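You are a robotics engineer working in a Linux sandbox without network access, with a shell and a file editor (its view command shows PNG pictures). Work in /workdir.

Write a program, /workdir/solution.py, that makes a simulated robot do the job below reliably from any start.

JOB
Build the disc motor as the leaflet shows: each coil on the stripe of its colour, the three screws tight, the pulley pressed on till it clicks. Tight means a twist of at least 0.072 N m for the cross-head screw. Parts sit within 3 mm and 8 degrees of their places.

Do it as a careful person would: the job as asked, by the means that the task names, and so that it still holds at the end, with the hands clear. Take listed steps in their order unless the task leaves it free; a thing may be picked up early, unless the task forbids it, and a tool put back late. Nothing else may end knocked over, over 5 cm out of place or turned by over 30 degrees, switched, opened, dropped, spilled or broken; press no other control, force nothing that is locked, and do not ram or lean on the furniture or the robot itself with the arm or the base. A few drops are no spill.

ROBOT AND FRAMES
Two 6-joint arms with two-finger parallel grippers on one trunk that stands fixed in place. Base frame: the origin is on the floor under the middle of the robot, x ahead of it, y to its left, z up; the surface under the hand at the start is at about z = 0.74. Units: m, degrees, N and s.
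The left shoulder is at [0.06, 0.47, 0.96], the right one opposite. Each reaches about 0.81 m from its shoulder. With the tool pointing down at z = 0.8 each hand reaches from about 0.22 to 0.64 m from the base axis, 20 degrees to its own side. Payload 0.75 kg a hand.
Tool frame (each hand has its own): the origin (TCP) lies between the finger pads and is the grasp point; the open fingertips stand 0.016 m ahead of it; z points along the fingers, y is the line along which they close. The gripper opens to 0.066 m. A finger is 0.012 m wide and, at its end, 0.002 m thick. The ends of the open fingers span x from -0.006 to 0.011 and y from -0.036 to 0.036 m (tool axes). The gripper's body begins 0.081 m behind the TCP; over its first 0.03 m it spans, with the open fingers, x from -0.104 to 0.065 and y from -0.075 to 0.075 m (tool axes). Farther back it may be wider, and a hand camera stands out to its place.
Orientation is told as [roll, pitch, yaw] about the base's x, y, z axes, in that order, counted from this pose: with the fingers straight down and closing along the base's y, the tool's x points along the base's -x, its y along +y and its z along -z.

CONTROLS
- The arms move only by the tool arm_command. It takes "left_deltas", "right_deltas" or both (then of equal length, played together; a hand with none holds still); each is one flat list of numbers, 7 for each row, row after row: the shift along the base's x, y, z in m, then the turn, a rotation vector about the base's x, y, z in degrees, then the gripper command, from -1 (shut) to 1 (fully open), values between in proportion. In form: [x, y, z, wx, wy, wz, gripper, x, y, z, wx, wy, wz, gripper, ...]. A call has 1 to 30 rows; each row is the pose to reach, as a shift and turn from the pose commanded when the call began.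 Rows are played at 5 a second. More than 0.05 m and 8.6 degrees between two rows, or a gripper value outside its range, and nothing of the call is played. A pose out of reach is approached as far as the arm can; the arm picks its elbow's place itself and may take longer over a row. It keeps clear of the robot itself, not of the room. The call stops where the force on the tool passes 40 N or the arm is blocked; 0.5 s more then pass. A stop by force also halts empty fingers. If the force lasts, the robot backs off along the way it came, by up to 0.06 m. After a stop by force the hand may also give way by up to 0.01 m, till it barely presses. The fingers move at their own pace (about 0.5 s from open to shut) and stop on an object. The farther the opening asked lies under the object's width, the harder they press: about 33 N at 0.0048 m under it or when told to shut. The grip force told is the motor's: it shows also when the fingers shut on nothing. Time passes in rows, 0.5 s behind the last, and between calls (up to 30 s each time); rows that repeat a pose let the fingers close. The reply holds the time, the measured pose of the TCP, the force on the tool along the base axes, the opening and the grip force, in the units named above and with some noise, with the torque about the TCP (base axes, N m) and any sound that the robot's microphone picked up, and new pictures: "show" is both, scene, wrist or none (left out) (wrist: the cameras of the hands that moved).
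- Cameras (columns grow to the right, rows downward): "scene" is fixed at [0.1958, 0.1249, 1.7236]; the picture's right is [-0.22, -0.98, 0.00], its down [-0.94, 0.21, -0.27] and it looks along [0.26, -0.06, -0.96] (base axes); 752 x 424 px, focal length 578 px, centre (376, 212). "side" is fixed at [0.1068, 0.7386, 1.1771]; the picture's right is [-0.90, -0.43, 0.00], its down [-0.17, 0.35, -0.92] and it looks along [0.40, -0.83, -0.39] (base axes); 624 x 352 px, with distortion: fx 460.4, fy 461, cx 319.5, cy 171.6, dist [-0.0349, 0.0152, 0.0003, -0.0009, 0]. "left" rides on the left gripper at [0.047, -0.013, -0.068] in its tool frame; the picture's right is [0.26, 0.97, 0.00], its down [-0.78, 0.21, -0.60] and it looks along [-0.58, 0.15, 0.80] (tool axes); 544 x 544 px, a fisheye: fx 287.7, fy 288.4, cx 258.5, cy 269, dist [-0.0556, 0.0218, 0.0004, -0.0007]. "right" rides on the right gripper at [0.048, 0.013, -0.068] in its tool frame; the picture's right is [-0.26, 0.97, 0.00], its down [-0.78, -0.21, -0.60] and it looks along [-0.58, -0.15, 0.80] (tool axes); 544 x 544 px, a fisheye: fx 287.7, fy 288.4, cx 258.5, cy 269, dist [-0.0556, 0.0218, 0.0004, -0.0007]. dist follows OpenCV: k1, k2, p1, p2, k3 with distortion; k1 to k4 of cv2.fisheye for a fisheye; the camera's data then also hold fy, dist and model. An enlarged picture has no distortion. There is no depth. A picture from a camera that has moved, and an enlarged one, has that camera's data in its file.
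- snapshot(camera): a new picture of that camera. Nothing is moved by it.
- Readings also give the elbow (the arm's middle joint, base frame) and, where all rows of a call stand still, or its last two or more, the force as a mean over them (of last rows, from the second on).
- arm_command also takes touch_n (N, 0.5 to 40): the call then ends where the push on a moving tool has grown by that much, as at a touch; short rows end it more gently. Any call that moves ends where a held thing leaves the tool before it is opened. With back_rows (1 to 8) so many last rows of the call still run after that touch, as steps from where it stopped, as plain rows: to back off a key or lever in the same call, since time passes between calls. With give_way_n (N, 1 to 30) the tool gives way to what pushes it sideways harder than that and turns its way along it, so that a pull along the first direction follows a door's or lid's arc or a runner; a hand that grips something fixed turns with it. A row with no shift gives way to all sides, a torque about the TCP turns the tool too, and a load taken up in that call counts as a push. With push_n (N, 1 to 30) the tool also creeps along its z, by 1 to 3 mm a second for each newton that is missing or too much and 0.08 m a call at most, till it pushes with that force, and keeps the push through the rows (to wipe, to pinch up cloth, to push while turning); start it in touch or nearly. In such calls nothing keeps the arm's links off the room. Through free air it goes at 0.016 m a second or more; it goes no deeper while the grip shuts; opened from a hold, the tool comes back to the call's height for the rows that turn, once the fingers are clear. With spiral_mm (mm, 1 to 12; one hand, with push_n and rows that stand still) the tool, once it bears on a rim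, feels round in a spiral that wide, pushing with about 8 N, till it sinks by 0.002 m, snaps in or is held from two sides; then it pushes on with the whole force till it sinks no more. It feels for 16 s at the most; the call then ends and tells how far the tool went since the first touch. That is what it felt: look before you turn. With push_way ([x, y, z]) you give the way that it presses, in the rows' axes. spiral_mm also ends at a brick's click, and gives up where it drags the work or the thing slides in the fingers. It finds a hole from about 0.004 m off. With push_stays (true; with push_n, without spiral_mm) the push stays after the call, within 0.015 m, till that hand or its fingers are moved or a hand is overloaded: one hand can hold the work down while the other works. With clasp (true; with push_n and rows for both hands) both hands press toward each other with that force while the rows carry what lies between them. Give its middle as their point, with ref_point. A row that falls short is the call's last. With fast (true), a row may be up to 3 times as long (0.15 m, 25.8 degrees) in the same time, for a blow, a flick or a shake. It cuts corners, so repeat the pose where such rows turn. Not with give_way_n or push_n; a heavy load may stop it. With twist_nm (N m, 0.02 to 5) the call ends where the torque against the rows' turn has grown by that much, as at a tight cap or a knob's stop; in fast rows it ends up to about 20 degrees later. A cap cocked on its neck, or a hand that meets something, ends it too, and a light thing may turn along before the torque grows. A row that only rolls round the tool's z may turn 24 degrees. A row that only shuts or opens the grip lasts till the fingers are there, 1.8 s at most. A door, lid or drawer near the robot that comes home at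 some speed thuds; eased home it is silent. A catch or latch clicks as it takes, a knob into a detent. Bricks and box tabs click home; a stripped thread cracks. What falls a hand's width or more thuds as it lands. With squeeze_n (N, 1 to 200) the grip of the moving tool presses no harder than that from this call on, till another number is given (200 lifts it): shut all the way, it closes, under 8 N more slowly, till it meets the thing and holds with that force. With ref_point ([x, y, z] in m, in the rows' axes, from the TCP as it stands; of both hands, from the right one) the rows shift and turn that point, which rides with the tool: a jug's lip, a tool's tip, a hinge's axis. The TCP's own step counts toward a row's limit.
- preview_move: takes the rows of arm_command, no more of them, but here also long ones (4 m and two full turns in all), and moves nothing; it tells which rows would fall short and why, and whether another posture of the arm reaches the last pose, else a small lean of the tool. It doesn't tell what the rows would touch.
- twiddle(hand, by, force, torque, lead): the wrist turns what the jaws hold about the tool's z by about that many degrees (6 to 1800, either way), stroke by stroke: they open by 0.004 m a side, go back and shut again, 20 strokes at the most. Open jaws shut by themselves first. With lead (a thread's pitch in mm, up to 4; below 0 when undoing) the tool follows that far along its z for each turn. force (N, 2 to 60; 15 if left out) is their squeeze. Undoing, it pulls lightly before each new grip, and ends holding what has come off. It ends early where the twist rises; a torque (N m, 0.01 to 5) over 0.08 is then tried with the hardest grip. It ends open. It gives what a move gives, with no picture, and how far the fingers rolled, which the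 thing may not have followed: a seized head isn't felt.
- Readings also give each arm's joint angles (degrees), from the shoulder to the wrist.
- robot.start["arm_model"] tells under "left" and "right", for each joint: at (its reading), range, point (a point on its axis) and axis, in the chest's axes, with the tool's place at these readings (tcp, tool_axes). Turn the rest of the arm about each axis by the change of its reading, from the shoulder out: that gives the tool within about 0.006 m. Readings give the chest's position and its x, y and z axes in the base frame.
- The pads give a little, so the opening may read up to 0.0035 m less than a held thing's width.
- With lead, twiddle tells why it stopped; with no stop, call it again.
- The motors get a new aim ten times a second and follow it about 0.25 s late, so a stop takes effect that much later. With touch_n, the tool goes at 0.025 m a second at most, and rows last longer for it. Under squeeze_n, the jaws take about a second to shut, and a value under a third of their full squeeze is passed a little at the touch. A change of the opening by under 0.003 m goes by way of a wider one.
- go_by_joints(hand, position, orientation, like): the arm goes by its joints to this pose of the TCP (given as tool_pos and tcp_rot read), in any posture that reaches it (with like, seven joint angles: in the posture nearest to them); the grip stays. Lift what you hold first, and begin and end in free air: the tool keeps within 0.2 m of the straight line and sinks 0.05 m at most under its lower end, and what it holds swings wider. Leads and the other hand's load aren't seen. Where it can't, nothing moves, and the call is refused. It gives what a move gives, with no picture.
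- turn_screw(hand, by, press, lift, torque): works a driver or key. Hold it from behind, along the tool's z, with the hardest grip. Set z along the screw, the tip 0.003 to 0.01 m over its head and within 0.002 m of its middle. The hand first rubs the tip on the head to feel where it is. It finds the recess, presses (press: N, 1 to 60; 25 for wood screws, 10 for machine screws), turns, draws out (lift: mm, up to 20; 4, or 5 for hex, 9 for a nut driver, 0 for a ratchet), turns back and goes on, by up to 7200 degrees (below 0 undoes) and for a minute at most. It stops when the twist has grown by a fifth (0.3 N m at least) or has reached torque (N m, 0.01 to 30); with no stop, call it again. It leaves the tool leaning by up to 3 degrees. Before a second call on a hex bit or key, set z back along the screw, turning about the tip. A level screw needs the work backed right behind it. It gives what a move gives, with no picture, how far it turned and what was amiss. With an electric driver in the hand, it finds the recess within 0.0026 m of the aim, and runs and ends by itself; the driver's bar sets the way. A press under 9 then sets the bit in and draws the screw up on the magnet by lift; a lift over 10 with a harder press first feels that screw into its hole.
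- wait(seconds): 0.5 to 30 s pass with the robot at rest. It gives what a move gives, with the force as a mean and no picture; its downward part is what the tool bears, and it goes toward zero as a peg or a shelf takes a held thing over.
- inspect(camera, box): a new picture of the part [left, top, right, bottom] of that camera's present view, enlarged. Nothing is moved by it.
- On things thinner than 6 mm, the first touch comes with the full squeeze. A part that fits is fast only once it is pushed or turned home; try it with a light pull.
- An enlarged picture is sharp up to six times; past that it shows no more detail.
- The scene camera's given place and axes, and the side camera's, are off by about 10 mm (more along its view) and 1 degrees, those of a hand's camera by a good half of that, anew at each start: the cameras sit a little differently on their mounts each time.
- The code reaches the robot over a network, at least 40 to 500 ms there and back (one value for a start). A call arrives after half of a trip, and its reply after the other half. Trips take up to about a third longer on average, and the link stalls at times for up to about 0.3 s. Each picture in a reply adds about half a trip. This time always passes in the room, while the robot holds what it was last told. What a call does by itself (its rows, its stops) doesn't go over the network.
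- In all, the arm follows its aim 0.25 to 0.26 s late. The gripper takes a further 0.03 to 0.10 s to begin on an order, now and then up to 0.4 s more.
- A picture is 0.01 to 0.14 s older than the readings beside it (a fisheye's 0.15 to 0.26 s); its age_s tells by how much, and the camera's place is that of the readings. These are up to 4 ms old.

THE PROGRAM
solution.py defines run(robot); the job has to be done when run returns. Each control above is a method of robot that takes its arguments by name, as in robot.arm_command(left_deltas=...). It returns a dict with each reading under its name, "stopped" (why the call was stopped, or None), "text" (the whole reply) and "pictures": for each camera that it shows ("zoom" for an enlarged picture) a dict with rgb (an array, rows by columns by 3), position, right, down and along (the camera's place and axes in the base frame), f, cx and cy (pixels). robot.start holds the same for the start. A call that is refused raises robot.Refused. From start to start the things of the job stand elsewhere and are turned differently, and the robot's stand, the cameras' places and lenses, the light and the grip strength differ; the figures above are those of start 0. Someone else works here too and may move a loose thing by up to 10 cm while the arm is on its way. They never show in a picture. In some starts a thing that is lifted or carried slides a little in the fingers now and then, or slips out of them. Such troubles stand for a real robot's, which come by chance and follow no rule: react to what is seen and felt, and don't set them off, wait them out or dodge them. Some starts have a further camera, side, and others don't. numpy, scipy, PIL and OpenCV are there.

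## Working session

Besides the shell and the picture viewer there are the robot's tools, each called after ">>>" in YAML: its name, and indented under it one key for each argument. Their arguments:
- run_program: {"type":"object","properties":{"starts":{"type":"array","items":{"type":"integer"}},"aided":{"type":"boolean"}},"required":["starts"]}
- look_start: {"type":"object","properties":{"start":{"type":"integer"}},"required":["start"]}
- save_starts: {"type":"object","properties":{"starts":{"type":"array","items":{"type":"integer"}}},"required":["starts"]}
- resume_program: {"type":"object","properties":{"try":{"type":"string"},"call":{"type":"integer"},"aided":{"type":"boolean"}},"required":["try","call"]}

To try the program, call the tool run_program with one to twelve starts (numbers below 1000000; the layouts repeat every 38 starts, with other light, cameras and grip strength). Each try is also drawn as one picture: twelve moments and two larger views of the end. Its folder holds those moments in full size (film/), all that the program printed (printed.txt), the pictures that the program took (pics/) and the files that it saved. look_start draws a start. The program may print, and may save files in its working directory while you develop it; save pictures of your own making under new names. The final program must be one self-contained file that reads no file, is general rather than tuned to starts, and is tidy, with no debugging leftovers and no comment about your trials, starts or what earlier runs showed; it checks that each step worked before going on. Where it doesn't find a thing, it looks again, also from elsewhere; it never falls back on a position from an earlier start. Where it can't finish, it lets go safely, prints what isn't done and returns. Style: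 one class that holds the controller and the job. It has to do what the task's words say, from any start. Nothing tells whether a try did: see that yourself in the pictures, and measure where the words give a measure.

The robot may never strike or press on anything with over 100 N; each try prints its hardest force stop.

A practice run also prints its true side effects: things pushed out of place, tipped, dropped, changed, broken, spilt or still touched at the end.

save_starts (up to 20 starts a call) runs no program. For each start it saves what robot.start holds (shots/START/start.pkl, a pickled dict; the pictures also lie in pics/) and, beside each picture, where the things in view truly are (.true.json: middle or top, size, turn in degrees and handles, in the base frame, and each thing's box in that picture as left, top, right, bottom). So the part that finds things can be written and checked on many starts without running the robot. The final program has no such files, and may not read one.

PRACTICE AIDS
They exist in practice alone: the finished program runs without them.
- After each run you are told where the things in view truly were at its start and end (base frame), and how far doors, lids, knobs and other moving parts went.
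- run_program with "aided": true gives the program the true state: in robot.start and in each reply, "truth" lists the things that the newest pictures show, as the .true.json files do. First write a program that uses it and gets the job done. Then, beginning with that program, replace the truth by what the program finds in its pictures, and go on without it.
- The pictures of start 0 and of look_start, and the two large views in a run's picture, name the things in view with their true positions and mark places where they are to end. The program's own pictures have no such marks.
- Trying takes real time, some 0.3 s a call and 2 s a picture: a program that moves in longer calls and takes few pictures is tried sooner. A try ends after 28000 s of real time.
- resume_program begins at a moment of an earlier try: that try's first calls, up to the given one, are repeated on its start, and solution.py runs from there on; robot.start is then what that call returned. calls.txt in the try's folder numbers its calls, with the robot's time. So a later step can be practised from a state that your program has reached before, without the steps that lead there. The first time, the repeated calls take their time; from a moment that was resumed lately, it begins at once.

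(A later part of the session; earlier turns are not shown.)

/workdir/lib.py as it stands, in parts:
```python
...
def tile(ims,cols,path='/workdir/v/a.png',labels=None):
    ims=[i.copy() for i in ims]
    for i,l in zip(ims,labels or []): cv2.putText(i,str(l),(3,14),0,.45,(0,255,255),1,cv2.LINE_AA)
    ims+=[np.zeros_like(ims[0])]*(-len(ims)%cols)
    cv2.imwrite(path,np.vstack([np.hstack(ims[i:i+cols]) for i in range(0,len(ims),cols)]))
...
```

>>> run_program:
  starts: [72,73,74,75,76,77,78,79,80,81,82,103]
  aided: false

```text
start 72: the program ran to its end; ended at 1902 s after 990 calls; force stops 0; side effects: none; picture: runs/039_start72/film.png
truly, at the start (base frame, m): red coil middle [0.334, 0.155, 0.758], turned 56.0 degrees; yellow coil middle [0.601, 0.247, 0.749], turned 90.0 degrees; blue coil middle [0.292, 0.005, 0.749], turned 151.0 degrees; red coil middle [0.451, 0.14, 0.758], turned -128.0 degrees; yellow coil middle [0.301, 0.062, 0.755], turned -39.0 degrees; blue coil middle [0.616, -0.103, 0.752], turned 86.0 degrees; ball bearing middle [0.415, 0.045, 0.761], turned -90.0 degrees; ball bearing middle [0.355, 0.045, 0.761], turned -90.0 degrees; black magnet rotor middle [0.446, 0.243, 0.782], turned -155.0 degrees; brass spacer sleeve middle [0.385, -0.189, 0.755], turned -64.0 degrees; three-armed end plate middle [0.521, -0.26, 0.768], turned -90.0 degrees; cross-head screw middle [0.293, -0.136, 0.75], turned -100.0 degrees; cross-head screw middle [0.329, -0.14, 0.759], turned -47.0 degrees; cross-head screw middle [0.577, -0.019, 0.759], turned -178.0 degrees; orange pulley middle [0.314, -0.242, 0.757], turned -103.0 degrees; stubby screwdriver middle [0.365, -0.309, 0.797], turned -84.0 degrees
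truly, at the end (base frame, m): red coil middle [0.48, -0.032, 0.77], turned 179.0 degrees; yellow coil middle [0.512, -0.089, 0.77], turned 60.0 degrees; blue coil middle [0.446, -0.089, 0.77], turned 120.0 degrees; red coil middle [0.479, -0.108, 0.77], turned 180.0 degrees; yellow coil middle [0.446, -0.051, 0.77], turned -121.0 degrees; blue coil middle [0.512, -0.051, 0.77], turned 119.0 degrees; ball bearing middle [0.479, -0.07, 0.817], turned -90.0 degrees; ball bearing middle [0.479, -0.07, 0.76], turned -112.0 degrees; black magnet rotor middle [0.479, -0.07, 0.798], turned -64.0 degrees; brass spacer sleeve middle [0.479, -0.07, 0.805], turned -21.0 degrees; three-armed end plate middle [0.495, -0.07, 0.814], turned -90.0 degrees; cross-head screw middle [0.447, -0.125, 0.809], turned -168.0 degrees; cross-head screw middle [0.543, -0.071, 0.809], turned -142.0 degrees; cross-head screw middle [0.448, -0.014, 0.809], turned 152.0 degrees; orange pulley middle [0.479, -0.07, 0.832], turned -22.0 degrees; stubby screwdriver middle [0.365, -0.308, 0.797], turned -83.0 degrees
Done: the lower bearing
Done: the blue coil at 30 degrees, the red coil at 90 degrees, the yellow coil at 150 degrees, the blue coil at 210 degrees, the red coil at 270 degrees, the yellow coil at 330 degrees
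Done: the rotor
Done: the sleeve
Done: the plate
The screwdriver turned the screw at 0 degrees on by 28 degrees; its cross stands at 39.
The screwdriver turned the screw at 120 degrees on by 28 degrees; its cross stands at -26.
The screwdriver turned the screw at 240 degrees on by 28 degrees; its cross stands at 14.
Done: the screw at 0 degrees, the screw at 120 degrees, the screw at 240 degrees
Done: the upper bearing
Done: the pulley
Done: the screwdriver in its holder
The motor is built.

start 73: the program ran to its end; ended at 1804 s after 983 calls; force stops 0; side effects: none; picture: runs/039_start73/film.png
truly, at the start (base frame, m): red coil middle [0.616, 0.098, 0.753], turned -133.0 degrees; yellow coil middle [0.566, 0.224, 0.755], turned 88.0 degrees; blue coil middle [0.352, 0.001, 0.758], turned -90.0 degrees; red coil middle [0.529, 0.151, 0.758], turned -60.0 degrees; yellow coil middle [0.282, 0.053, 0.749], turned -173.0 degrees; blue coil middle [0.504, 0.229, 0.749], turned -90.0 degrees; ball bearing middle [0.415, 0.045, 0.761], turned -90.0 degrees; ball bearing middle [0.355, 0.045, 0.761], turned -90.0 degrees; black magnet rotor middle [0.39, 0.145, 0.798], turned -90.0 degrees; brass spacer sleeve middle [0.605, -0.147, 0.746], turned 83.0 degrees; three-armed end plate middle [0.521, -0.26, 0.768], turned -90.0 degrees; cross-head screw middle [0.444, -0.329, 0.759], turned 57.0 degrees; cross-head screw middle [0.582, -0.089, 0.759], turned 6.0 degrees; cross-head screw middle [0.292, -0.142, 0.75], turned 61.0 degrees; orange pulley middle [0.294, -0.096, 0.748], turned 81.0 degrees; stubby screwdriver middle [0.365, -0.308, 0.797], turned -84.0 degrees
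truly, at the end (base frame, m): red coil middle [0.47, -0.042, 0.77], turned 179.0 degrees; yellow coil middle [0.501, -0.1, 0.77], turned -121.0 degrees; blue coil middle [0.435, -0.098, 0.77], turned -61.0 degrees; red coil middle [0.467, -0.118, 0.77], turned 179.0 degrees; yellow coil middle [0.436, -0.06, 0.77], turned -121.0 degrees; blue coil middle [0.502, -0.062, 0.77], turned -61.0 degrees; ball bearing middle [0.469, -0.08, 0.817], turned -90.0 degrees; ball bearing middle [0.469, -0.08, 0.76], turned -115.0 degrees; black magnet rotor middle [0.469, -0.08, 0.798], turned -81.0 degrees; brass spacer sleeve middle [0.469, -0.08, 0.805], turned 102.0 degrees; three-armed end plate middle [0.484, -0.08, 0.814], turned -91.0 degrees; cross-head screw middle [0.438, -0.023, 0.809], turned -4.0 degrees; cross-head screw middle [0.533, -0.081, 0.809], turned -78.0 degrees; cross-head screw middle [0.435, -0.134, 0.809], turned 25.0 degrees; orange pulley middle [0.469, -0.08, 0.832], turned 21.0 degrees; stubby screwdriver middle [0.352, -0.316, 0.797], turned -81.0 degrees
Done: the lower bearing
Done: the blue coil at 30 degrees, the red coil at 90 degrees, the yellow coil at 150 degrees, the blue coil at 210 degrees, the red coil at 270 degrees, the yellow coil at 330 degrees
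Done: the rotor
Done: the sleeve
Done: the plate
The screwdriver turned the screw at 0 degrees on by 27 degrees; its cross stands at 12.
The screwdriver turned the screw at 120 degrees on by 28 degrees; its cross stands at -6.
The screwdriver turned the screw at 240 degrees on by 26 degrees; its cross stands at 27.
Done: the screw at 0 degrees, the screw at 120 degrees, the screw at 240 degrees
Done: the upper bearing
Done: the pulley
Done: the screwdriver in its holder
The motor is built.

start 74: the program ran to its end; ended at 1506 s after 882 calls; force stops 0; side effects: none; picture: runs/039_start74/film.png
truly, at the start (base frame, m): red coil middle [0.537, 0.159, 0.758], turned -63.0 degrees; yellow coil middle [0.278, 0.114, 0.758], turned 165.0 degrees; blue coil middle [0.417, 0.052, 0.758], turned 52.0 degrees; red coil middle [0.547, -0.137, 0.756], turned -42.0 degrees; yellow coil middle [0.504, 0.045, 0.758], turned 107.0 degrees; blue coil middle [0.488, 0.186, 0.758], turned -173.0 degrees; ball bearing middle [0.365, 0.045, 0.761], turned -90.0 degrees; ball bearing middle [0.305, 0.045, 0.761], turned -90.0 degrees; black magnet rotor middle [0.326, 0.232, 0.782], turned -42.0 degrees; brass spacer sleeve middle [0.521, -0.235, 0.755], turned -135.0 degrees; three-armed end plate middle [0.471, -0.26, 0.768], turned -90.0 degrees; cross-head screw middle [0.275, -0.271, 0.759], turned 15.0 degrees; cross-head screw middle [0.359, -0.176, 0.759], turned 167.0 degrees; cross-head screw middle [0.273, -0.134, 0.759], turned -133.0 degrees; orange pulley middle [0.539, -0.016, 0.757], turned 7.0 degrees; stubby screwdriver middle [0.315, -0.309, 0.797], turned -84.0 degrees
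truly, at the end (base frame, m): red coil middle [0.429, -0.03, 0.77], turned -1.0 degrees; yellow coil middle [0.461, -0.088, 0.77], turned 59.0 degrees; blue coil middle [0.395, -0.087, 0.77], turned -61.0 degrees; red coil middle [0.428, -0.106, 0.77], turned -1.0 degrees; yellow coil middle [0.396, -0.049, 0.77], turned 59.0 degrees; blue coil middle [0.462, -0.05, 0.77], turned 119.0 degrees; ball bearing middle [0.428, -0.068, 0.817], turned -146.0 degrees; ball bearing middle [0.428, -0.069, 0.76], turned -47.0 degrees; black magnet rotor middle [0.428, -0.068, 0.798], turned 47.0 degrees; brass spacer sleeve middle [0.428, -0.068, 0.805], turned -138.0 degrees; three-armed end plate middle [0.444, -0.069, 0.814], turned -91.0 degrees; cross-head screw middle [0.397, -0.013, 0.809], turned 113.0 degrees; cross-head screw middle [0.492, -0.069, 0.809], turned 74.0 degrees; cross-head screw middle [0.396, -0.124, 0.809], turned 155.0 degrees; orange pulley middle [0.428, -0.068, 0.832], turned -2.0 degrees; stubby screwdriver middle [0.314, -0.306, 0.797], turned -84.0 degrees
Done: the lower bearing
Done: the blue coil at 30 degrees, the red coil at 90 degrees, the yellow coil at 150 degrees, the blue coil at 210 degrees, the red coil at 270 degrees, the yellow coil at 330 degrees
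Done: the rotor
Done: the sleeve
Done: the plate
The screwdriver turned the screw at 0 degrees on by 30 degrees; its cross stands at -15.
The screwdriver turned the screw at 120 degrees on by 27 degrees; its cross stands at 27.
The screwdriver turned the screw at 240 degrees on by 28 degrees; its cross stands at -22.
Done: the screw at 0 degrees, the screw at 120 degrees, the screw at 240 degrees
Done: the upper bearing
Done: the pulley
Done: the screwdriver in its holder
The motor is built.

start 75: the program ran to its end; ended at 2340 s after 1026 calls; force stops 0; side effects: none; picture: runs/039_start75/film.png
truly, at the start (base frame, m): red coil middle [0.588, 0.241, 0.749], turned 26.0 degrees; yellow coil middle [0.528, 0.263, 0.749], turned 105.0 degrees; blue coil middle [0.286, 0.157, 0.752], turned 74.0 degrees; red coil middle [0.646, 0.209, 0.749], turned -41.0 degrees; yellow coil middle [0.353, 0.24, 0.749], turned -66.0 degrees; blue coil middle [0.588, -0.106, 0.758], turned -65.0 degrees; ball bearing middle [0.415, 0.045, 0.761], turned -90.0 degrees; ball bearing middle [0.355, 0.045, 0.761], turned -90.0 degrees; black magnet rotor middle [0.456, 0.137, 0.791], turned 7.0 degrees; brass spacer sleeve middle [0.586, -0.177, 0.755], turned -67.0 degrees; three-armed end plate middle [0.521, -0.26, 0.768], turned -90.0 degrees; cross-head screw middle [0.313, 0.08, 0.759], turned 163.0 degrees; cross-head screw middle [0.426, -0.236, 0.759], turned 166.0 degrees; cross-head screw middle [0.297, -0.13, 0.75], turned 173.0 degrees; orange pulley middle [0.358, 0.127, 0.757], turned 143.0 degrees; stubby screwdriver middle [0.365, -0.309, 0.797], turned -84.0 degrees
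truly, at the end (base frame, m): red coil middle [0.482, -0.106, 0.77], turned 179.0 degrees; yellow coil middle [0.45, -0.049, 0.77], turned 59.0 degrees; blue coil middle [0.515, -0.05, 0.77], turned -61.0 degrees; red coil middle [0.483, -0.031, 0.77], turned -1.0 degrees; yellow coil middle [0.515, -0.088, 0.77], turned -120.0 degrees; blue coil middle [0.449, -0.087, 0.77], turned 119.0 degrees; ball bearing middle [0.482, -0.069, 0.817], turned -108.0 degrees; ball bearing middle [0.482, -0.069, 0.76], turned -101.0 degrees; black magnet rotor middle [0.482, -0.069, 0.798], turned 88.0 degrees; brass spacer sleeve middle [0.482, -0.068, 0.805], turned -60.0 degrees; three-armed end plate middle [0.498, -0.069, 0.814], turned -91.0 degrees; cross-head screw middle [0.546, -0.069, 0.809], turned 92.0 degrees; cross-head screw middle [0.451, -0.013, 0.809], turned -161.0 degrees; cross-head screw middle [0.45, -0.124, 0.809], turned 123.0 degrees; orange pulley middle [0.482, -0.069, 0.832], turned 129.0 degrees; stubby screwdriver middle [0.369, -0.306, 0.797], turned -85.0 degrees
Done: the lower bearing
Done: the blue coil at 30 degrees, the red coil at 90 degrees, the yellow coil at 150 degrees, the blue coil at 210 degrees, the red coil at 270 degrees, the yellow coil at 330 degrees
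Done: the rotor
Done: the sleeve
Done: the plate
The screwdriver turned the screw at 0 degrees on by 26 degrees; its cross stands at 3.
The screwdriver turned the screw at 120 degrees on by 27 degrees; its cross stands at 20.
The screwdriver turned the screw at 240 degrees on by 30 degrees; its cross stands at 32.
Done: the screw at 0 degrees, the screw at 120 degrees, the screw at 240 degrees
Done: the upper bearing
Done: the pulley
Done: the screwdriver in its holder
The motor is built.

start 76: the program ran to its end; ended at 1808 s after 980 calls; force stops 0; side effects: none; picture: runs/039_start76/film.png
truly, at the start (base frame, m): red coil middle [0.55, 0.313, 0.749], turned 163.0 degrees; yellow coil middle [0.492, 0.144, 0.758], turned -88.0 degrees; blue coil middle [0.392, -0.222, 0.758], turned -176.0 degrees; red coil middle [0.6, 0.034, 0.755], turned -7.0 degrees; yellow coil middle [0.599, -0.107, 0.755], turned 131.0 degrees; blue coil middle [0.311, 0.073, 0.758], turned 60.0 degrees; ball bearing middle [0.415, 0.045, 0.761], turned -90.0 degrees; ball bearing middle [0.355, 0.045, 0.761], turned -90.0 degrees; black magnet rotor middle [0.376, 0.202, 0.791], turned 127.0 degrees; brass spacer sleeve middle [0.506, 0.229, 0.749], turned -176.0 degrees; three-armed end plate middle [0.521, -0.26, 0.768], turned -90.0 degrees; cross-head screw middle [0.32, -0.211, 0.759], turned 21.0 degrees; cross-head screw middle [0.292, -0.244, 0.75], turned 2.0 degrees; orange pulley middle [0.507, 0.046, 0.757], turned -35.0 degrees; motor kit board middle [0.45, -0.07, 0.766], turned -90.0 degrees; stubby screwdriver middle [0.365, -0.309, 0.797], turned -84.0 degrees
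truly, at the end (base frame, m): red coil middle [0.482, -0.032, 0.77], turned 180.0 degrees; yellow coil middle [0.448, -0.051, 0.77], turned -120.0 degrees; blue coil middle [0.514, -0.051, 0.77], turned -60.0 degrees; red coil middle [0.481, -0.108, 0.77], turned 0.0 degrees; yellow coil middle [0.514, -0.089, 0.77], turned 59.0 degrees; blue coil middle [0.448, -0.089, 0.77], turned -60.0 degrees; ball bearing middle [0.481, -0.069, 0.817], turned -61.0 degrees; ball bearing middle [0.481, -0.07, 0.76], turned -126.0 degrees; black magnet rotor middle [0.481, -0.07, 0.798], turned -121.0 degrees; brass spacer sleeve middle [0.481, -0.07, 0.805], turned 73.0 degrees; three-armed end plate middle [0.497, -0.07, 0.814], turned -91.0 degrees; cross-head screw middle [0.545, -0.07, 0.809], turned -72.0 degrees; cross-head screw middle [0.45, -0.014, 0.809], turned 36.0 degrees; cross-head screw middle [0.449, -0.125, 0.809], turned -20.0 degrees; orange pulley middle [0.481, -0.07, 0.832], turned -60.0 degrees; stubby screwdriver middle [0.367, -0.308, 0.797], turned -81.0 degrees
Done: the lower bearing
Done: the blue coil at 30 degrees, the red coil at 90 degrees, the yellow coil at 150 degrees, the blue coil at 210 degrees, the red coil at 270 degrees, the yellow coil at 330 degrees
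Done: the rotor
Done: the sleeve
Done: the plate
The screwdriver turned the screw at 0 degrees on by 22 degrees; its cross stands at 18.
The screwdriver turned the screw at 120 degrees on by 28 degrees; its cross stands at 34.
The screwdriver turned the screw at 240 degrees on by 27 degrees; its cross stands at -20.
Done: the screw at 0 degrees, the screw at 120 degrees, the screw at 240 degrees
Done: the upper bearing
Done: the pulley
Done: the screwdriver in its holder
The motor is built.

start 77: the program ran to its end; ended at 1934 s after 950 calls; force stops 0; side effects: none; picture: runs/039_start77/film.png
truly, at the start (base frame, m): red coil middle [0.598, -0.107, 0.755], turned -47.0 degrees; yellow coil middle [0.529, 0.207, 0.749], turned -85.0 degrees; blue coil middle [0.6, 0.012, 0.755], turned 17.0 degrees; red coil middle [0.513, 0.103, 0.758], turned -94.0 degrees; yellow coil middle [0.614, 0.093, 0.753], turned 93.0 degrees; blue coil middle [0.358, 0.001, 0.758], turned -94.0 degrees; ball bearing middle [0.415, -0.055, 0.761], turned -90.0 degrees; ball bearing middle [0.355, -0.055, 0.761], turned -90.0 degrees; black magnet rotor middle [0.421, 0.1, 0.791], turned -180.0 degrees; brass spacer sleeve middle [0.428, -0.303, 0.755], turned 77.0 degrees; three-armed end plate middle [0.521, -0.36, 0.768], turned -90.0 degrees; cross-head screw middle [0.575, -0.214, 0.759], turned 25.0 degrees; cross-head screw middle [0.316, -0.308, 0.759], turned 175.0 degrees; cross-head screw middle [0.397, -0.02, 0.759], turned -72.0 degrees; orange pulley middle [0.292, -0.031, 0.748], turned -89.0 degrees; stubby screwdriver middle [0.365, -0.409, 0.797], turned -84.0 degrees
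truly, at the end (base frame, m): red coil middle [0.48, -0.133, 0.77], turned -1.0 degrees; yellow coil middle [0.447, -0.152, 0.77], turned -121.0 degrees; blue coil middle [0.447, -0.189, 0.77], turned -61.0 degrees; red coil middle [0.479, -0.209, 0.77], turned 179.0 degrees; yellow coil middle [0.512, -0.19, 0.77], turned -121.0 degrees; blue coil middle [0.513, -0.153, 0.77], turned -61.0 degrees; ball bearing middle [0.48, -0.171, 0.817], turned -125.0 degrees; ball bearing middle [0.48, -0.171, 0.76], turned -121.0 degrees; black magnet rotor middle [0.48, -0.171, 0.798], turned 109.0 degrees; brass spacer sleeve middle [0.48, -0.171, 0.805], turned 57.0 degrees; three-armed end plate middle [0.496, -0.171, 0.814], turned -91.0 degrees; cross-head screw middle [0.544, -0.172, 0.809], turned -41.0 degrees; cross-head screw middle [0.447, -0.226, 0.809], turned 100.0 degrees; cross-head screw middle [0.449, -0.115, 0.809], turned -104.0 degrees; orange pulley middle [0.48, -0.171, 0.832], turned -48.0 degrees; stubby screwdriver middle [0.366, -0.409, 0.797], turned -81.0 degrees
Done: the lower bearing
Done: the blue coil at 30 degrees, the red coil at 90 degrees, the yellow coil at 150 degrees, the blue coil at 210 degrees, the red coil at 270 degrees, the yellow coil at 330 degrees
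Done: the rotor
Done: the sleeve
Done: the plate
The screwdriver turned the screw at 0 degrees on by 30 degrees; its cross stands at -39.
The screwdriver turned the screw at 120 degrees on by 28 degrees; its cross stands at -10.
The screwdriver turned the screw at 240 degrees on by 27 degrees; its cross stands at 15.
Done: the screw at 0 degrees, the screw at 120 degrees, the screw at 240 degrees
Done: the upper bearing
Done: the pulley
Done: the screwdriver in its holder
The motor is built.

start 78: the program ran to its end; ended at 1674 s after 909 calls; force stops 0; side effects: none; picture: runs/039_start78/film.png
truly, at the start (base frame, m): red coil middle [0.319, -0.139, 0.758], turned 167.0 degrees; yellow coil middle [0.578, 0.149, 0.749], turned 134.0 degrees; blue coil middle [0.443, 0.209, 0.749], turned 100.0 degrees; red coil middle [0.498, 0.129, 0.749], turned 86.0 degrees; yellow coil middle [0.62, 0.067, 0.749], turned 90.0 degrees; blue coil middle [0.589, -0.091, 0.758], turned 136.0 degrees; ball bearing middle [0.415, -0.055, 0.761], turned -90.0 degrees; ball bearing middle [0.355, -0.055, 0.761], turned -90.0 degrees; black magnet rotor middle [0.342, 0.058, 0.791], turned -104.0 degrees; brass spacer sleeve middle [0.281, -0.324, 0.746], turned 57.0 degrees; three-armed end plate middle [0.521, -0.36, 0.768], turned -90.0 degrees; cross-head screw middle [0.494, -0.073, 0.759], turned -48.0 degrees; cross-head screw middle [0.319, -0.323, 0.759], turned -70.0 degrees; cross-head screw middle [0.348, -0.093, 0.759], turned -43.0 degrees; orange pulley middle [0.302, -0.255, 0.754], turned 36.0 degrees; stubby screwdriver middle [0.365, -0.409, 0.797], turned -84.0 degrees
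truly, at the end (base frame, m): red coil middle [0.476, -0.215, 0.77], turned 179.0 degrees; yellow coil middle [0.51, -0.197, 0.77], turned 59.0 degrees; blue coil middle [0.444, -0.196, 0.77], turned -61.0 degrees; red coil middle [0.477, -0.139, 0.77], turned -1.0 degrees; yellow coil middle [0.445, -0.158, 0.77], turned 59.0 degrees; blue coil middle [0.51, -0.159, 0.77], turned 119.0 degrees; ball bearing middle [0.477, -0.178, 0.76], turned 59.0 degrees; ball bearing middle [0.477, -0.177, 0.817], turned -73.0 degrees; black magnet rotor middle [0.477, -0.177, 0.798], turned -132.0 degrees; brass spacer sleeve middle [0.477, -0.178, 0.805], turned 2.0 degrees; three-armed end plate middle [0.493, -0.177, 0.814], turned -91.0 degrees; cross-head screw middle [0.541, -0.178, 0.809], turned -99.0 degrees; cross-head screw middle [0.444, -0.232, 0.809], turned -156.0 degrees; cross-head screw middle [0.446, -0.121, 0.809], turned -126.0 degrees; orange pulley middle [0.477, -0.177, 0.832], turned -31.0 degrees; stubby screwdriver middle [0.362, -0.414, 0.797], turned -82.0 degrees
Setback: the bearing slipped out of the fingers
Done: the lower bearing
Done: the blue coil at 30 degrees, the red coil at 90 degrees, the yellow coil at 150 degrees, the blue coil at 210 degrees, the red coil at 270 degrees, the yellow coil at 330 degrees
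Done: the rotor
Done: the sleeve
Done: the plate
The screwdriver turned the screw at 0 degrees on by 27 degrees; its cross stands at -2.
The screwdriver turned the screw at 120 degrees on by 28 degrees; its cross stands at -30.
The screwdriver turned the screw at 240 degrees on by 28 degrees; its cross stands at 30.
Done: the screw at 0 degrees, the screw at 120 degrees, the screw at 240 degrees
Done: the upper bearing
Done: the pulley
Done: the screwdriver in its holder
The motor is built.

start 79: the program ran to its end; ended at 1539 s after 942 calls; force stops 0; side effects: none; picture: runs/039_start79/film.png
truly, at the start (base frame, m): red coil middle [0.597, 0.196, 0.749], turned -149.0 degrees; yellow coil middle [0.442, 0.071, 0.758], turned 94.0 degrees; blue coil middle [0.411, -0.278, 0.758], turned -10.0 degrees; red coil middle [0.301, -0.122, 0.755], turned 136.0 degrees; yellow coil middle [0.584, -0.157, 0.758], turned -8.0 degrees; blue coil middle [0.542, 0.175, 0.755], turned 141.0 degrees; ball bearing middle [0.415, -0.005, 0.761], turned -90.0 degrees; ball bearing middle [0.355, -0.005, 0.761], turned -90.0 degrees; black magnet rotor middle [0.347, 0.091, 0.791], turned -87.0 degrees; brass spacer sleeve middle [0.361, -0.146, 0.755], turned 0.0 degrees; three-armed end plate middle [0.521, -0.31, 0.768], turned -90.0 degrees; cross-head screw middle [0.406, -0.214, 0.759], turned 7.0 degrees; cross-head screw middle [0.313, 0.003, 0.759], turned -49.0 degrees; cross-head screw middle [0.422, -0.36, 0.759], turned 79.0 degrees; orange pulley middle [0.301, -0.29, 0.754], turned -178.0 degrees; stubby screwdriver middle [0.365, -0.358, 0.797], turned -84.0 degrees
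truly, at the end (base frame, m): red coil middle [0.477, -0.163, 0.77], turned 179.0 degrees; yellow coil middle [0.51, -0.145, 0.77], turned 59.0 degrees; blue coil middle [0.511, -0.107, 0.77], turned 119.0 degrees; red coil middle [0.478, -0.088, 0.77], turned -1.0 degrees; yellow coil middle [0.445, -0.106, 0.77], turned 59.0 degrees; blue coil middle [0.444, -0.144, 0.77], turned 119.0 degrees; ball bearing middle [0.478, -0.125, 0.817], turned -140.0 degrees; ball bearing middle [0.478, -0.126, 0.76], turned -103.0 degrees; black magnet rotor middle [0.478, -0.126, 0.798], turned -110.0 degrees; brass spacer sleeve middle [0.478, -0.125, 0.805], turned -34.0 degrees; three-armed end plate middle [0.494, -0.126, 0.814], turned -91.0 degrees; cross-head screw middle [0.447, -0.069, 0.809], turned -31.0 degrees; cross-head screw middle [0.542, -0.127, 0.809], turned -148.0 degrees; cross-head screw middle [0.445, -0.18, 0.809], turned 75.0 degrees; orange pulley middle [0.478, -0.126, 0.832], turned 84.0 degrees; stubby screwdriver middle [0.363, -0.363, 0.797], turned -81.0 degrees
Done: the lower bearing
Done: the blue coil at 30 degrees, the red coil at 90 degrees, the yellow coil at 150 degrees, the blue coil at 210 degrees, the red coil at 270 degrees, the yellow coil at 330 degrees
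Done: the rotor
Done: the sleeve
Done: the plate
The screwdriver turned the screw at 0 degrees on by 28 degrees; its cross stands at 32.
The screwdriver turned the screw at 120 degrees on by 28 degrees; its cross stands at -32.
The screwdriver turned the screw at 240 degrees on by 27 degrees; its cross stands at -15.
Done: the screw at 0 degrees, the screw at 120 degrees, the screw at 240 degrees
Done: the upper bearing
Done: the pulley
Done: the screwdriver in its holder
The motor is built.

start 80: the program ran to its end; ended at 2214 s after 974 calls; force stops 0; side effects: none; picture: runs/039_start80/film.png
truly, at the start (base frame, m): red coil middle [0.49, 0.214, 0.758], turned -118.0 degrees; yellow coil middle [0.468, 0.043, 0.758], turned 147.0 degrees; blue coil middle [0.586, 0.05, 0.758], turned 56.0 degrees; red coil middle [0.352, -0.062, 0.758], turned 71.0 degrees; yellow coil middle [0.588, 0.121, 0.758], turned -130.0 degrees; blue coil middle [0.565, 0.246, 0.749], turned -32.0 degrees; ball bearing middle [0.415, 0.045, 0.761], turned -90.0 degrees; ball bearing middle [0.355, 0.045, 0.761], turned -90.0 degrees; black magnet rotor middle [0.343, 0.153, 0.791], turned -151.0 degrees; brass spacer sleeve middle [0.499, 0.155, 0.755], turned -126.0 degrees; three-armed end plate middle [0.521, -0.26, 0.768], turned -90.0 degrees; cross-head screw middle [0.437, 0.091, 0.759], turned -148.0 degrees; cross-head screw middle [0.32, -0.161, 0.759], turned -109.0 degrees; cross-head screw middle [0.341, -0.128, 0.759], turned -100.0 degrees; orange pulley middle [0.413, -0.216, 0.757], turned 172.0 degrees; stubby screwdriver middle [0.365, -0.308, 0.797], turned -84.0 degrees
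truly, at the end (base frame, m): red coil middle [0.487, -0.029, 0.77], turned -1.0 degrees; yellow coil middle [0.454, -0.047, 0.77], turned 59.0 degrees; blue coil middle [0.453, -0.085, 0.77], turned 119.0 degrees; red coil middle [0.485, -0.105, 0.77], turned -2.0 degrees; yellow coil middle [0.519, -0.087, 0.77], turned -121.0 degrees; blue coil middle [0.519, -0.048, 0.77], turned -61.0 degrees; ball bearing middle [0.486, -0.067, 0.817], turned -102.0 degrees; ball bearing middle [0.486, -0.067, 0.76], turned -112.0 degrees; black magnet rotor middle [0.486, -0.067, 0.798], turned -148.0 degrees; brass spacer sleeve middle [0.486, -0.066, 0.805], turned -73.0 degrees; three-armed end plate middle [0.502, -0.067, 0.814], turned -91.0 degrees; cross-head screw middle [0.455, -0.011, 0.809], turned 154.0 degrees; cross-head screw middle [0.453, -0.122, 0.809], turned -143.0 degrees; cross-head screw middle [0.55, -0.068, 0.809], turned 125.0 degrees; orange pulley middle [0.486, -0.067, 0.832], turned 114.0 degrees; stubby screwdriver middle [0.37, -0.304, 0.797], turned -85.0 degrees
Done: the lower bearing
Done: the blue coil at 30 degrees, the red coil at 90 degrees, the yellow coil at 150 degrees, the blue coil at 210 degrees, the red coil at 270 degrees, the yellow coil at 330 degrees
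Done: the rotor
Done: the sleeve
Done: the plate
The screwdriver turned the screw at 0 degrees on by 28 degrees; its cross stands at 34.
The screwdriver turned the screw at 120 degrees on by 28 degrees; its cross stands at -27.
The screwdriver turned the screw at 240 degrees on by 28 degrees; its cross stands at 36.
Done: the screw at 0 degrees, the screw at 120 degrees, the screw at 240 degrees
Done: the upper bearing
Done: the pulley
Done: the screwdriver in its holder
The motor is built.

start 81: the program ran to its end; ended at 1972 s after 968 calls; force stops 0; side effects: none; picture: runs/039_start81/film.png
truly, at the start (base frame, m): red coil middle [0.558, 0.163, 0.758], turned -104.0 degrees; yellow coil middle [0.652, -0.135, 0.754], turned -104.0 degrees; blue coil middle [0.44, -0.236, 0.758], turned 81.0 degrees; red coil middle [0.648, 0.168, 0.755], turned 74.0 degrees; yellow coil middle [0.649, -0.078, 0.755], turned -57.0 degrees; blue coil middle [0.39, 0.084, 0.758], turned 138.0 degrees; ball bearing middle [0.465, -0.005, 0.761], turned -90.0 degrees; ball bearing middle [0.405, -0.005, 0.761], turned -90.0 degrees; black magnet rotor middle [0.437, 0.186, 0.782], turned -105.0 degrees; brass spacer sleeve middle [0.536, 0.046, 0.755], turned 97.0 degrees; three-armed end plate middle [0.571, -0.31, 0.768], turned -90.0 degrees; cross-head screw middle [0.462, -0.272, 0.759], turned 157.0 degrees; cross-head screw middle [0.341, -0.296, 0.75], turned -14.0 degrees; cross-head screw middle [0.468, -0.305, 0.759], turned -147.0 degrees; orange pulley middle [0.351, -0.072, 0.754], turned -175.0 degrees; stubby screwdriver middle [0.415, -0.358, 0.797], turned -84.0 degrees
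truly, at the end (base frame, m): red coil middle [0.532, -0.079, 0.77], turned 179.0 degrees; yellow coil middle [0.564, -0.137, 0.77], turned 59.0 degrees; blue coil middle [0.498, -0.136, 0.77], turned 119.0 degrees; red coil middle [0.531, -0.155, 0.77], turned 179.0 degrees; yellow coil middle [0.498, -0.098, 0.77], turned 60.0 degrees; blue coil middle [0.564, -0.099, 0.77], turned 119.0 degrees; ball bearing middle [0.531, -0.117, 0.817], turned -88.0 degrees; ball bearing middle [0.531, -0.117, 0.76], turned -115.0 degrees; black magnet rotor middle [0.531, -0.117, 0.798], turned 153.0 degrees; brass spacer sleeve middle [0.531, -0.117, 0.805], turned 93.0 degrees; three-armed end plate middle [0.547, -0.118, 0.814], turned -91.0 degrees; cross-head screw middle [0.5, -0.062, 0.809], turned 147.0 degrees; cross-head screw middle [0.499, -0.173, 0.809], turned -56.0 degrees; cross-head screw middle [0.595, -0.118, 0.809], turned -79.0 degrees; orange pulley middle [0.531, -0.117, 0.832], turned 59.0 degrees; stubby screwdriver middle [0.416, -0.355, 0.797], turned -85.0 degrees
Done: the lower bearing
Done: the blue coil at 30 degrees, the red coil at 90 degrees, the yellow coil at 150 degrees, the blue coil at 210 degrees, the red coil at 270 degrees, the yellow coil at 330 degrees
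Done: the rotor
Done: the sleeve
Done: the plate
The screwdriver turned the screw at 0 degrees on by 27 degrees; its cross stands at 18.
The screwdriver turned the screw at 120 degrees on by 30 degrees; its cross stands at -30.
The screwdriver turned the screw at 240 degrees on by 30 degrees; its cross stands at 38.
Done: the screw at 0 degrees, the screw at 120 degrees, the screw at 240 degrees
Done: the upper bearing
Done: the pulley
Done: the screwdriver in its holder
The motor is built.

start 82: the program ran to its end; ended at 1650 s after 919 calls; force stops 0; side effects: none; picture: runs/039_start82/film.png
truly, at the start (base frame, m): red coil middle [0.315, -0.244, 0.758], turned 83.0 degrees; yellow coil middle [0.6, 0.114, 0.754], turned -90.0 degrees; blue coil middle [0.338, -0.197, 0.758], turned 32.0 degrees; red coil middle [0.424, 0.168, 0.749], turned -61.0 degrees; yellow coil middle [0.579, 0.071, 0.758], turned 124.0 degrees; blue coil middle [0.598, -0.036, 0.755], turned 151.0 degrees; ball bearing middle [0.415, -0.055, 0.761], turned -90.0 degrees; ball bearing middle [0.355, -0.055, 0.761], turned -90.0 degrees; black magnet rotor middle [0.356, 0.05, 0.791], turned -172.0 degrees; brass spacer sleeve middle [0.297, -0.145, 0.746], turned -41.0 degrees; three-armed end plate middle [0.521, -0.36, 0.768], turned -90.0 degrees; cross-head screw middle [0.521, 0.017, 0.759], turned -141.0 degrees; cross-head screw middle [0.585, -0.141, 0.759], turned 148.0 degrees; cross-head screw middle [0.381, -0.277, 0.759], turned -156.0 degrees; orange pulley middle [0.43, -0.286, 0.757], turned -75.0 degrees; stubby screwdriver middle [0.365, -0.409, 0.797], turned -84.0 degrees
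truly, at the end (base frame, m): red coil middle [0.48, -0.206, 0.77], turned 0.0 degrees; yellow coil middle [0.447, -0.149, 0.77], turned -120.0 degrees; blue coil middle [0.447, -0.187, 0.77], turned 120.0 degrees; red coil middle [0.48, -0.13, 0.77], turned 0.0 degrees; yellow coil middle [0.512, -0.187, 0.77], turned 60.0 degrees; blue coil middle [0.513, -0.149, 0.77], turned -60.0 degrees; ball bearing middle [0.479, -0.168, 0.817], turned 147.0 degrees; ball bearing middle [0.479, -0.168, 0.76], turned -95.0 degrees; black magnet rotor middle [0.479, -0.168, 0.798], turned 158.0 degrees; brass spacer sleeve middle [0.479, -0.167, 0.805], turned -37.0 degrees; three-armed end plate middle [0.496, -0.168, 0.814], turned -90.0 degrees; cross-head screw middle [0.544, -0.169, 0.809], turned 133.0 degrees; cross-head screw middle [0.448, -0.113, 0.809], turned 119.0 degrees; cross-head screw middle [0.447, -0.223, 0.809], turned 157.0 degrees; orange pulley middle [0.479, -0.168, 0.832], turned -59.0 degrees; stubby screwdriver middle [0.366, -0.407, 0.797], turned -83.0 degrees
Done: the lower bearing
Setback: the fingers missed the blue coil
Done: the blue coil at 30 degrees, the red coil at 90 degrees, the yellow coil at 150 degrees, the blue coil at 210 degrees, the red coil at 270 degrees, the yellow coil at 330 degrees
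Done: the rotor
Done: the sleeve
Done: the plate
Setback: the screw at 0 degrees can't be made out
The screwdriver turned the screw at 0 degrees on by 27 degrees; its cross stands at -42.
The screwdriver turned the screw at 120 degrees on by 26 degrees; its cross stands at 34.
The screwdriver turned the screw at 240 degrees on by 27 degrees; its cross stands at -18.
Done: the screw at 0 degrees, the screw at 120 degrees, the screw at 240 degrees
Done: the upper bearing
Done: the pulley
Done: the screwdriver in its holder
The motor is built.

start 103: the program ran to its end; ended at 2080 s after 960 calls; force stops 0; side effects: none; picture: runs/039_start103/film.png
truly, at the start (base frame, m): red coil middle [0.589, -0.205, 0.758], turned 31.0 degrees; yellow coil middle [0.65, 0.187, 0.749], turned -21.0 degrees; blue coil middle [0.396, 0.235, 0.749], turned -58.0 degrees; red coil middle [0.506, 0.025, 0.758], turned -29.0 degrees; yellow coil middle [0.32, 0.182, 0.749], turned 165.0 degrees; blue coil middle [0.55, 0.172, 0.756], turned 148.0 degrees; ball bearing middle [0.415, -0.005, 0.761], turned -90.0 degrees; ball bearing middle [0.355, -0.005, 0.761], turned -90.0 degrees; black magnet rotor middle [0.39, 0.095, 0.798], turned -90.0 degrees; brass spacer sleeve middle [0.299, -0.296, 0.749], turned -90.0 degrees; three-armed end plate middle [0.521, -0.31, 0.768], turned -90.0 degrees; cross-head screw middle [0.293, 0.029, 0.75], turned 178.0 degrees; cross-head screw middle [0.313, -0.202, 0.759], turned 104.0 degrees; cross-head screw middle [0.586, -0.099, 0.759], turned 16.0 degrees; orange pulley middle [0.305, -0.093, 0.755], turned -97.0 degrees; stubby screwdriver middle [0.365, -0.359, 0.797], turned -83.0 degrees
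truly, at the end (base frame, m): red coil middle [0.479, -0.161, 0.77], turned -1.0 degrees; yellow coil middle [0.512, -0.143, 0.77], turned -121.0 degrees; blue coil middle [0.446, -0.142, 0.77], turned -61.0 degrees; red coil middle [0.48, -0.086, 0.77], turned -1.0 degrees; yellow coil middle [0.447, -0.104, 0.77], turned -121.0 degrees; blue coil middle [0.513, -0.105, 0.77], turned 119.0 degrees; ball bearing middle [0.48, -0.124, 0.817], turned -151.0 degrees; ball bearing middle [0.48, -0.124, 0.76], turned -122.0 degrees; black magnet rotor middle [0.48, -0.124, 0.798], turned -94.0 degrees; brass spacer sleeve middle [0.48, -0.124, 0.805], turned 4.0 degrees; three-armed end plate middle [0.496, -0.124, 0.814], turned -91.0 degrees; cross-head screw middle [0.448, -0.067, 0.809], turned 113.0 degrees; cross-head screw middle [0.447, -0.178, 0.809], turned 18.0 degrees; cross-head screw middle [0.544, -0.124, 0.809], turned -83.0 degrees; orange pulley middle [0.48, -0.124, 0.832], turned 125.0 degrees; stubby screwdriver middle [0.365, -0.361, 0.797], turned -82.0 degrees
Done: the lower bearing
Setback: no grip is found for the yellow coil
Done: the blue coil at 30 degrees, the red coil at 90 degrees, the yellow coil at 150 degrees, the blue coil at 210 degrees, the red coil at 270 degrees, the yellow coil at 330 degrees
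Done: the rotor
Done: the sleeve
Done: the plate
The screwdriver turned the screw at 0 degrees on by 30 degrees; its cross stands at 3.
The screwdriver turned the screw at 120 degrees on by 27 degrees; its cross stands at 22.
The screwdriver turned the screw at 240 degrees on by 27 degrees; its cross stands at 18.
Done: the screw at 0 degrees, the screw at 120 degrees, the screw at 240 degrees
Done: the upper bearing
Done: the pulley
Done: the screwdriver in its holder
The motor is built.
```

```bash
cd /workdir; cmp solution.py runs/039_start72/solution.py && echo same; python3 - <<'E'
import re
T={72:(-142,152,-168),73:(-78,-4,25),74:(74,113,155),75:(92,-161,123),76:(-72,36,-20),77:(-41,-104,100),78:(-99,-126,-156),79:(-148,-31,75),80:(125,154,-143),81:(-79,147,-56),82:(133,119,157),103:(-83,113,18)}
wrap=lambda d,p:(d+p/2)%p-p/2
for s,t in T.items():
    P=re.findall(r'screw at (\d+) degrees on by (\d+) degrees; its cross stands at (-?\d+)',open('runs/039_start%d/printed.txt'%s).read())
    print(s,[(int(b),wrap(int(c)-t[int(a)//120],90)) for a,b,c in P])
E
ls runs/039_start72 runs/039_start72/film; tail -12 runs/039_start72/calls.txt | cut -c1-200; for s in 72 73 74 75 76 77 78 79 80 81 82 103; do echo $s $(grep -ciE "snap|click" runs/039_start$s/calls.txt) $(grep -ciE "thud|crack" runs/039_start$s/calls.txt); done
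```

```text
same
72 [(28, 1.0), (28, 2.0), (28, 2.0)]
73 [(27, 0.0), (28, -2.0), (26, 2.0)]
74 [(30, 1.0), (27, 4.0), (28, 3.0)]
75 [(26, 1.0), (27, 1.0), (30, -1.0)]
76 [(22, 0.0), (28, -2.0), (27, 0.0)]
77 [(30, 2.0), (28, 4.0), (27, 5.0)]
78 [(27, 7.0), (28, 6.0), (28, 6.0)]
79 [(28, 0.0), (28, -1.0), (27, 0.0)]
80 [(28, -1.0), (28, -1.0), (28, -1.0)]
81 [(27, 7.0), (30, 3.0), (30, 4.0)]
82 [(27, 5.0), (26, 5.0), (27, 5.0)]
103 [(30, -4.0), (27, -1.0), (27, 0.0)]
runs/039_start72:
calls.txt
film
film.png
pics
printed.txt
solution.py

runs/039_start72/film:
00_0s.png
01_38s.png
02_77s.png
03_195s.png
04_293s.png
05_442s.png
06_629s.png
07_866s.png
08_1151s.png
09_1418s.png
10_1657s.png
11_1902s.png
979 1885.9 s go_by_joints
980 1886.0 s snapshot
981 1886.5 s inspect
982 1889.9 s arm_command
983 1890.9 s arm_command
984 1891.9 s arm_command
985 1893.2 s arm_command
986 1895.2 s arm_command
987 1896.2 s arm_command
988 1896.3 s inspect
989 1901.5 s arm_command
990 1902.3 s go_by_joints
72 43 0
73 40 0
74 41 0
75 42 0
76 38 0
77 45 0
78 45 0
79 42 0
80 39 0
81 39 0
82 40 0
103 44 0
```

View /workdir/runs/039_start73/film.png

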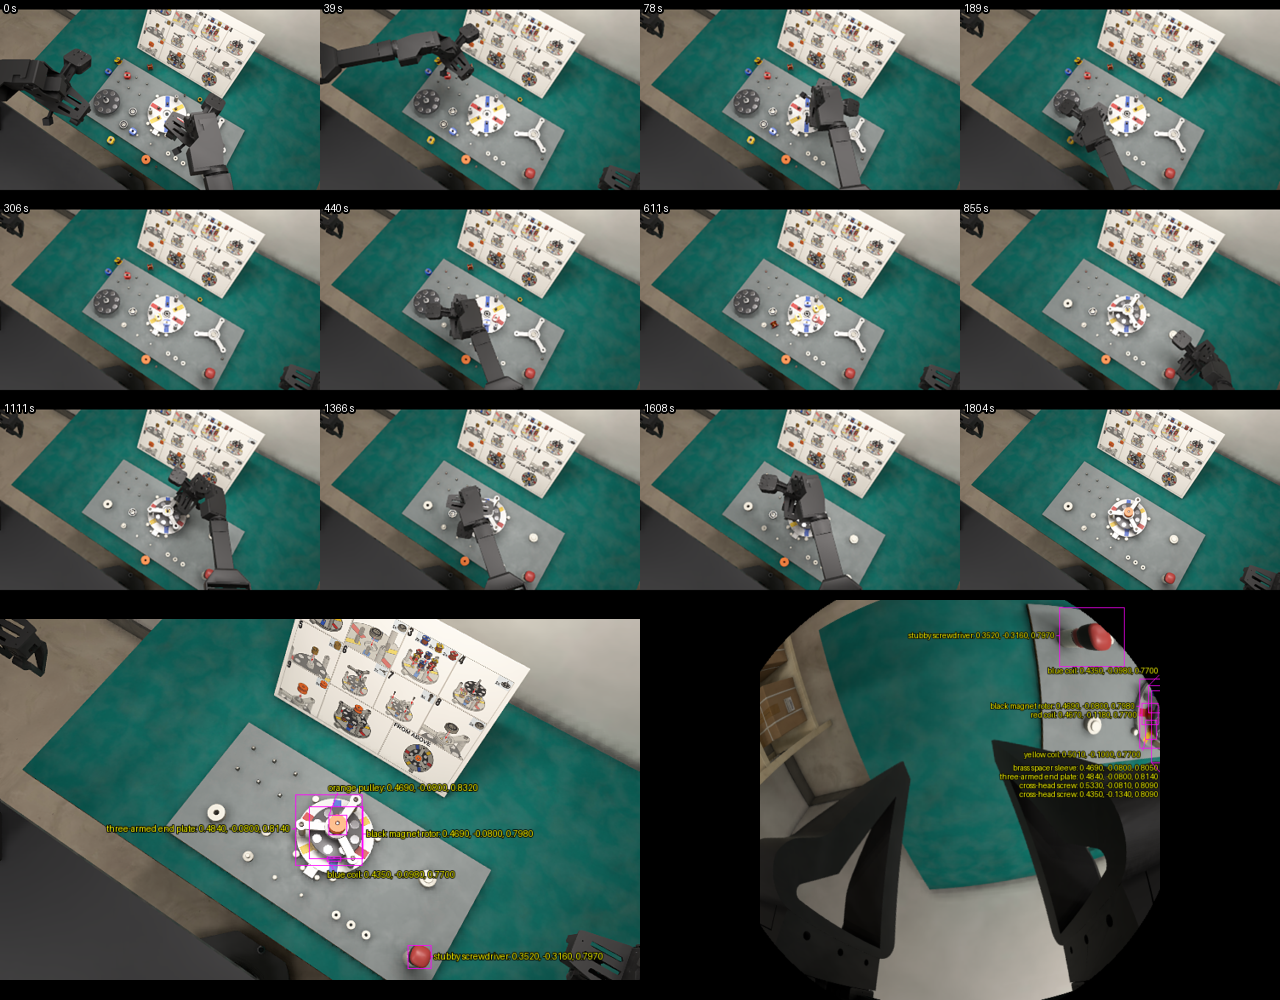

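```bash
cd /workdir; for s in 72 73 74 75 76 77 78 79 80 81 82 103; do echo $s: $(grep -iE "snap|click" runs/039_start$s/calls.txt | tail -1 | cut -c1-120) of $(tail -1 runs/039_start$s/calls.txt | cut -d' ' -f1); done; cat runs/039_start*/calls.txt | cut -d' ' -f5- | sed 's/[0-9.]\+/N/g' | sort | uniq -c | sort -rn | head; grep -n -iE "stop|left the|leaves" runs/039_start*/calls.txt | cut -c1-200 | head; ls runs/039_start78/pics | grep png | sed -n 18,42p | tr '\n' ' '
cat > v/fin.py <<'E'
exec(open('/workdir/lib.py').read())
ims=[];S=[72,73,74,75,76,77,78,79,80,81,82,103]
for s in S:
    F=sorted(glob.glob('runs/039_start%d/pics/*.png'%s),key=lambda f:int(f.split('/')[-1].split('_')[0]))
    f=[x for x in F if 'zoom' not in x][-1]; im=cv2.imread(f); ims.append(cv2.resize(im[60:400,100:440],(330,330)))
tile(ims,4,labels=S)
E
python3 v/fin.py
```

```text
72: 980 1886.0 s snapshot of 990
73: 971 1786.2 s snapshot of 983
74: 871 1489.1 s snapshot of 882
75: 1013 2316.8 s snapshot of 1026
76: 967 1789.4 s snapshot of 980
77: 939 1916.8 s snapshot of 950
78: 898 1656.3 s snapshot of 909
79: 929 1520.2 s snapshot of 942
80: 962 2192.0 s snapshot of 974
81: 955 1952.0 s snapshot of 968
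82: 907 1632.7 s snapshot of 919
103: 946 2056.3 s snapshot of 960
  11483 
064_right.png 067_right.png 071_right.png 075_zoom.png 083_right.png 087_right.png 091_zoom.png 095_zoom.png 099_zoom.png 100_right.png 111_zoom.png 115_zoom.png 119_zoom.png 123_zoom.png 124_right.png 136_zoom.png 141_zoom.png 147_zoom.png 151_zoom.png 165_zoom.png 169_zoom.png 173_zoom.png 174_right.png 184_zoom.png 185_right.png 
```

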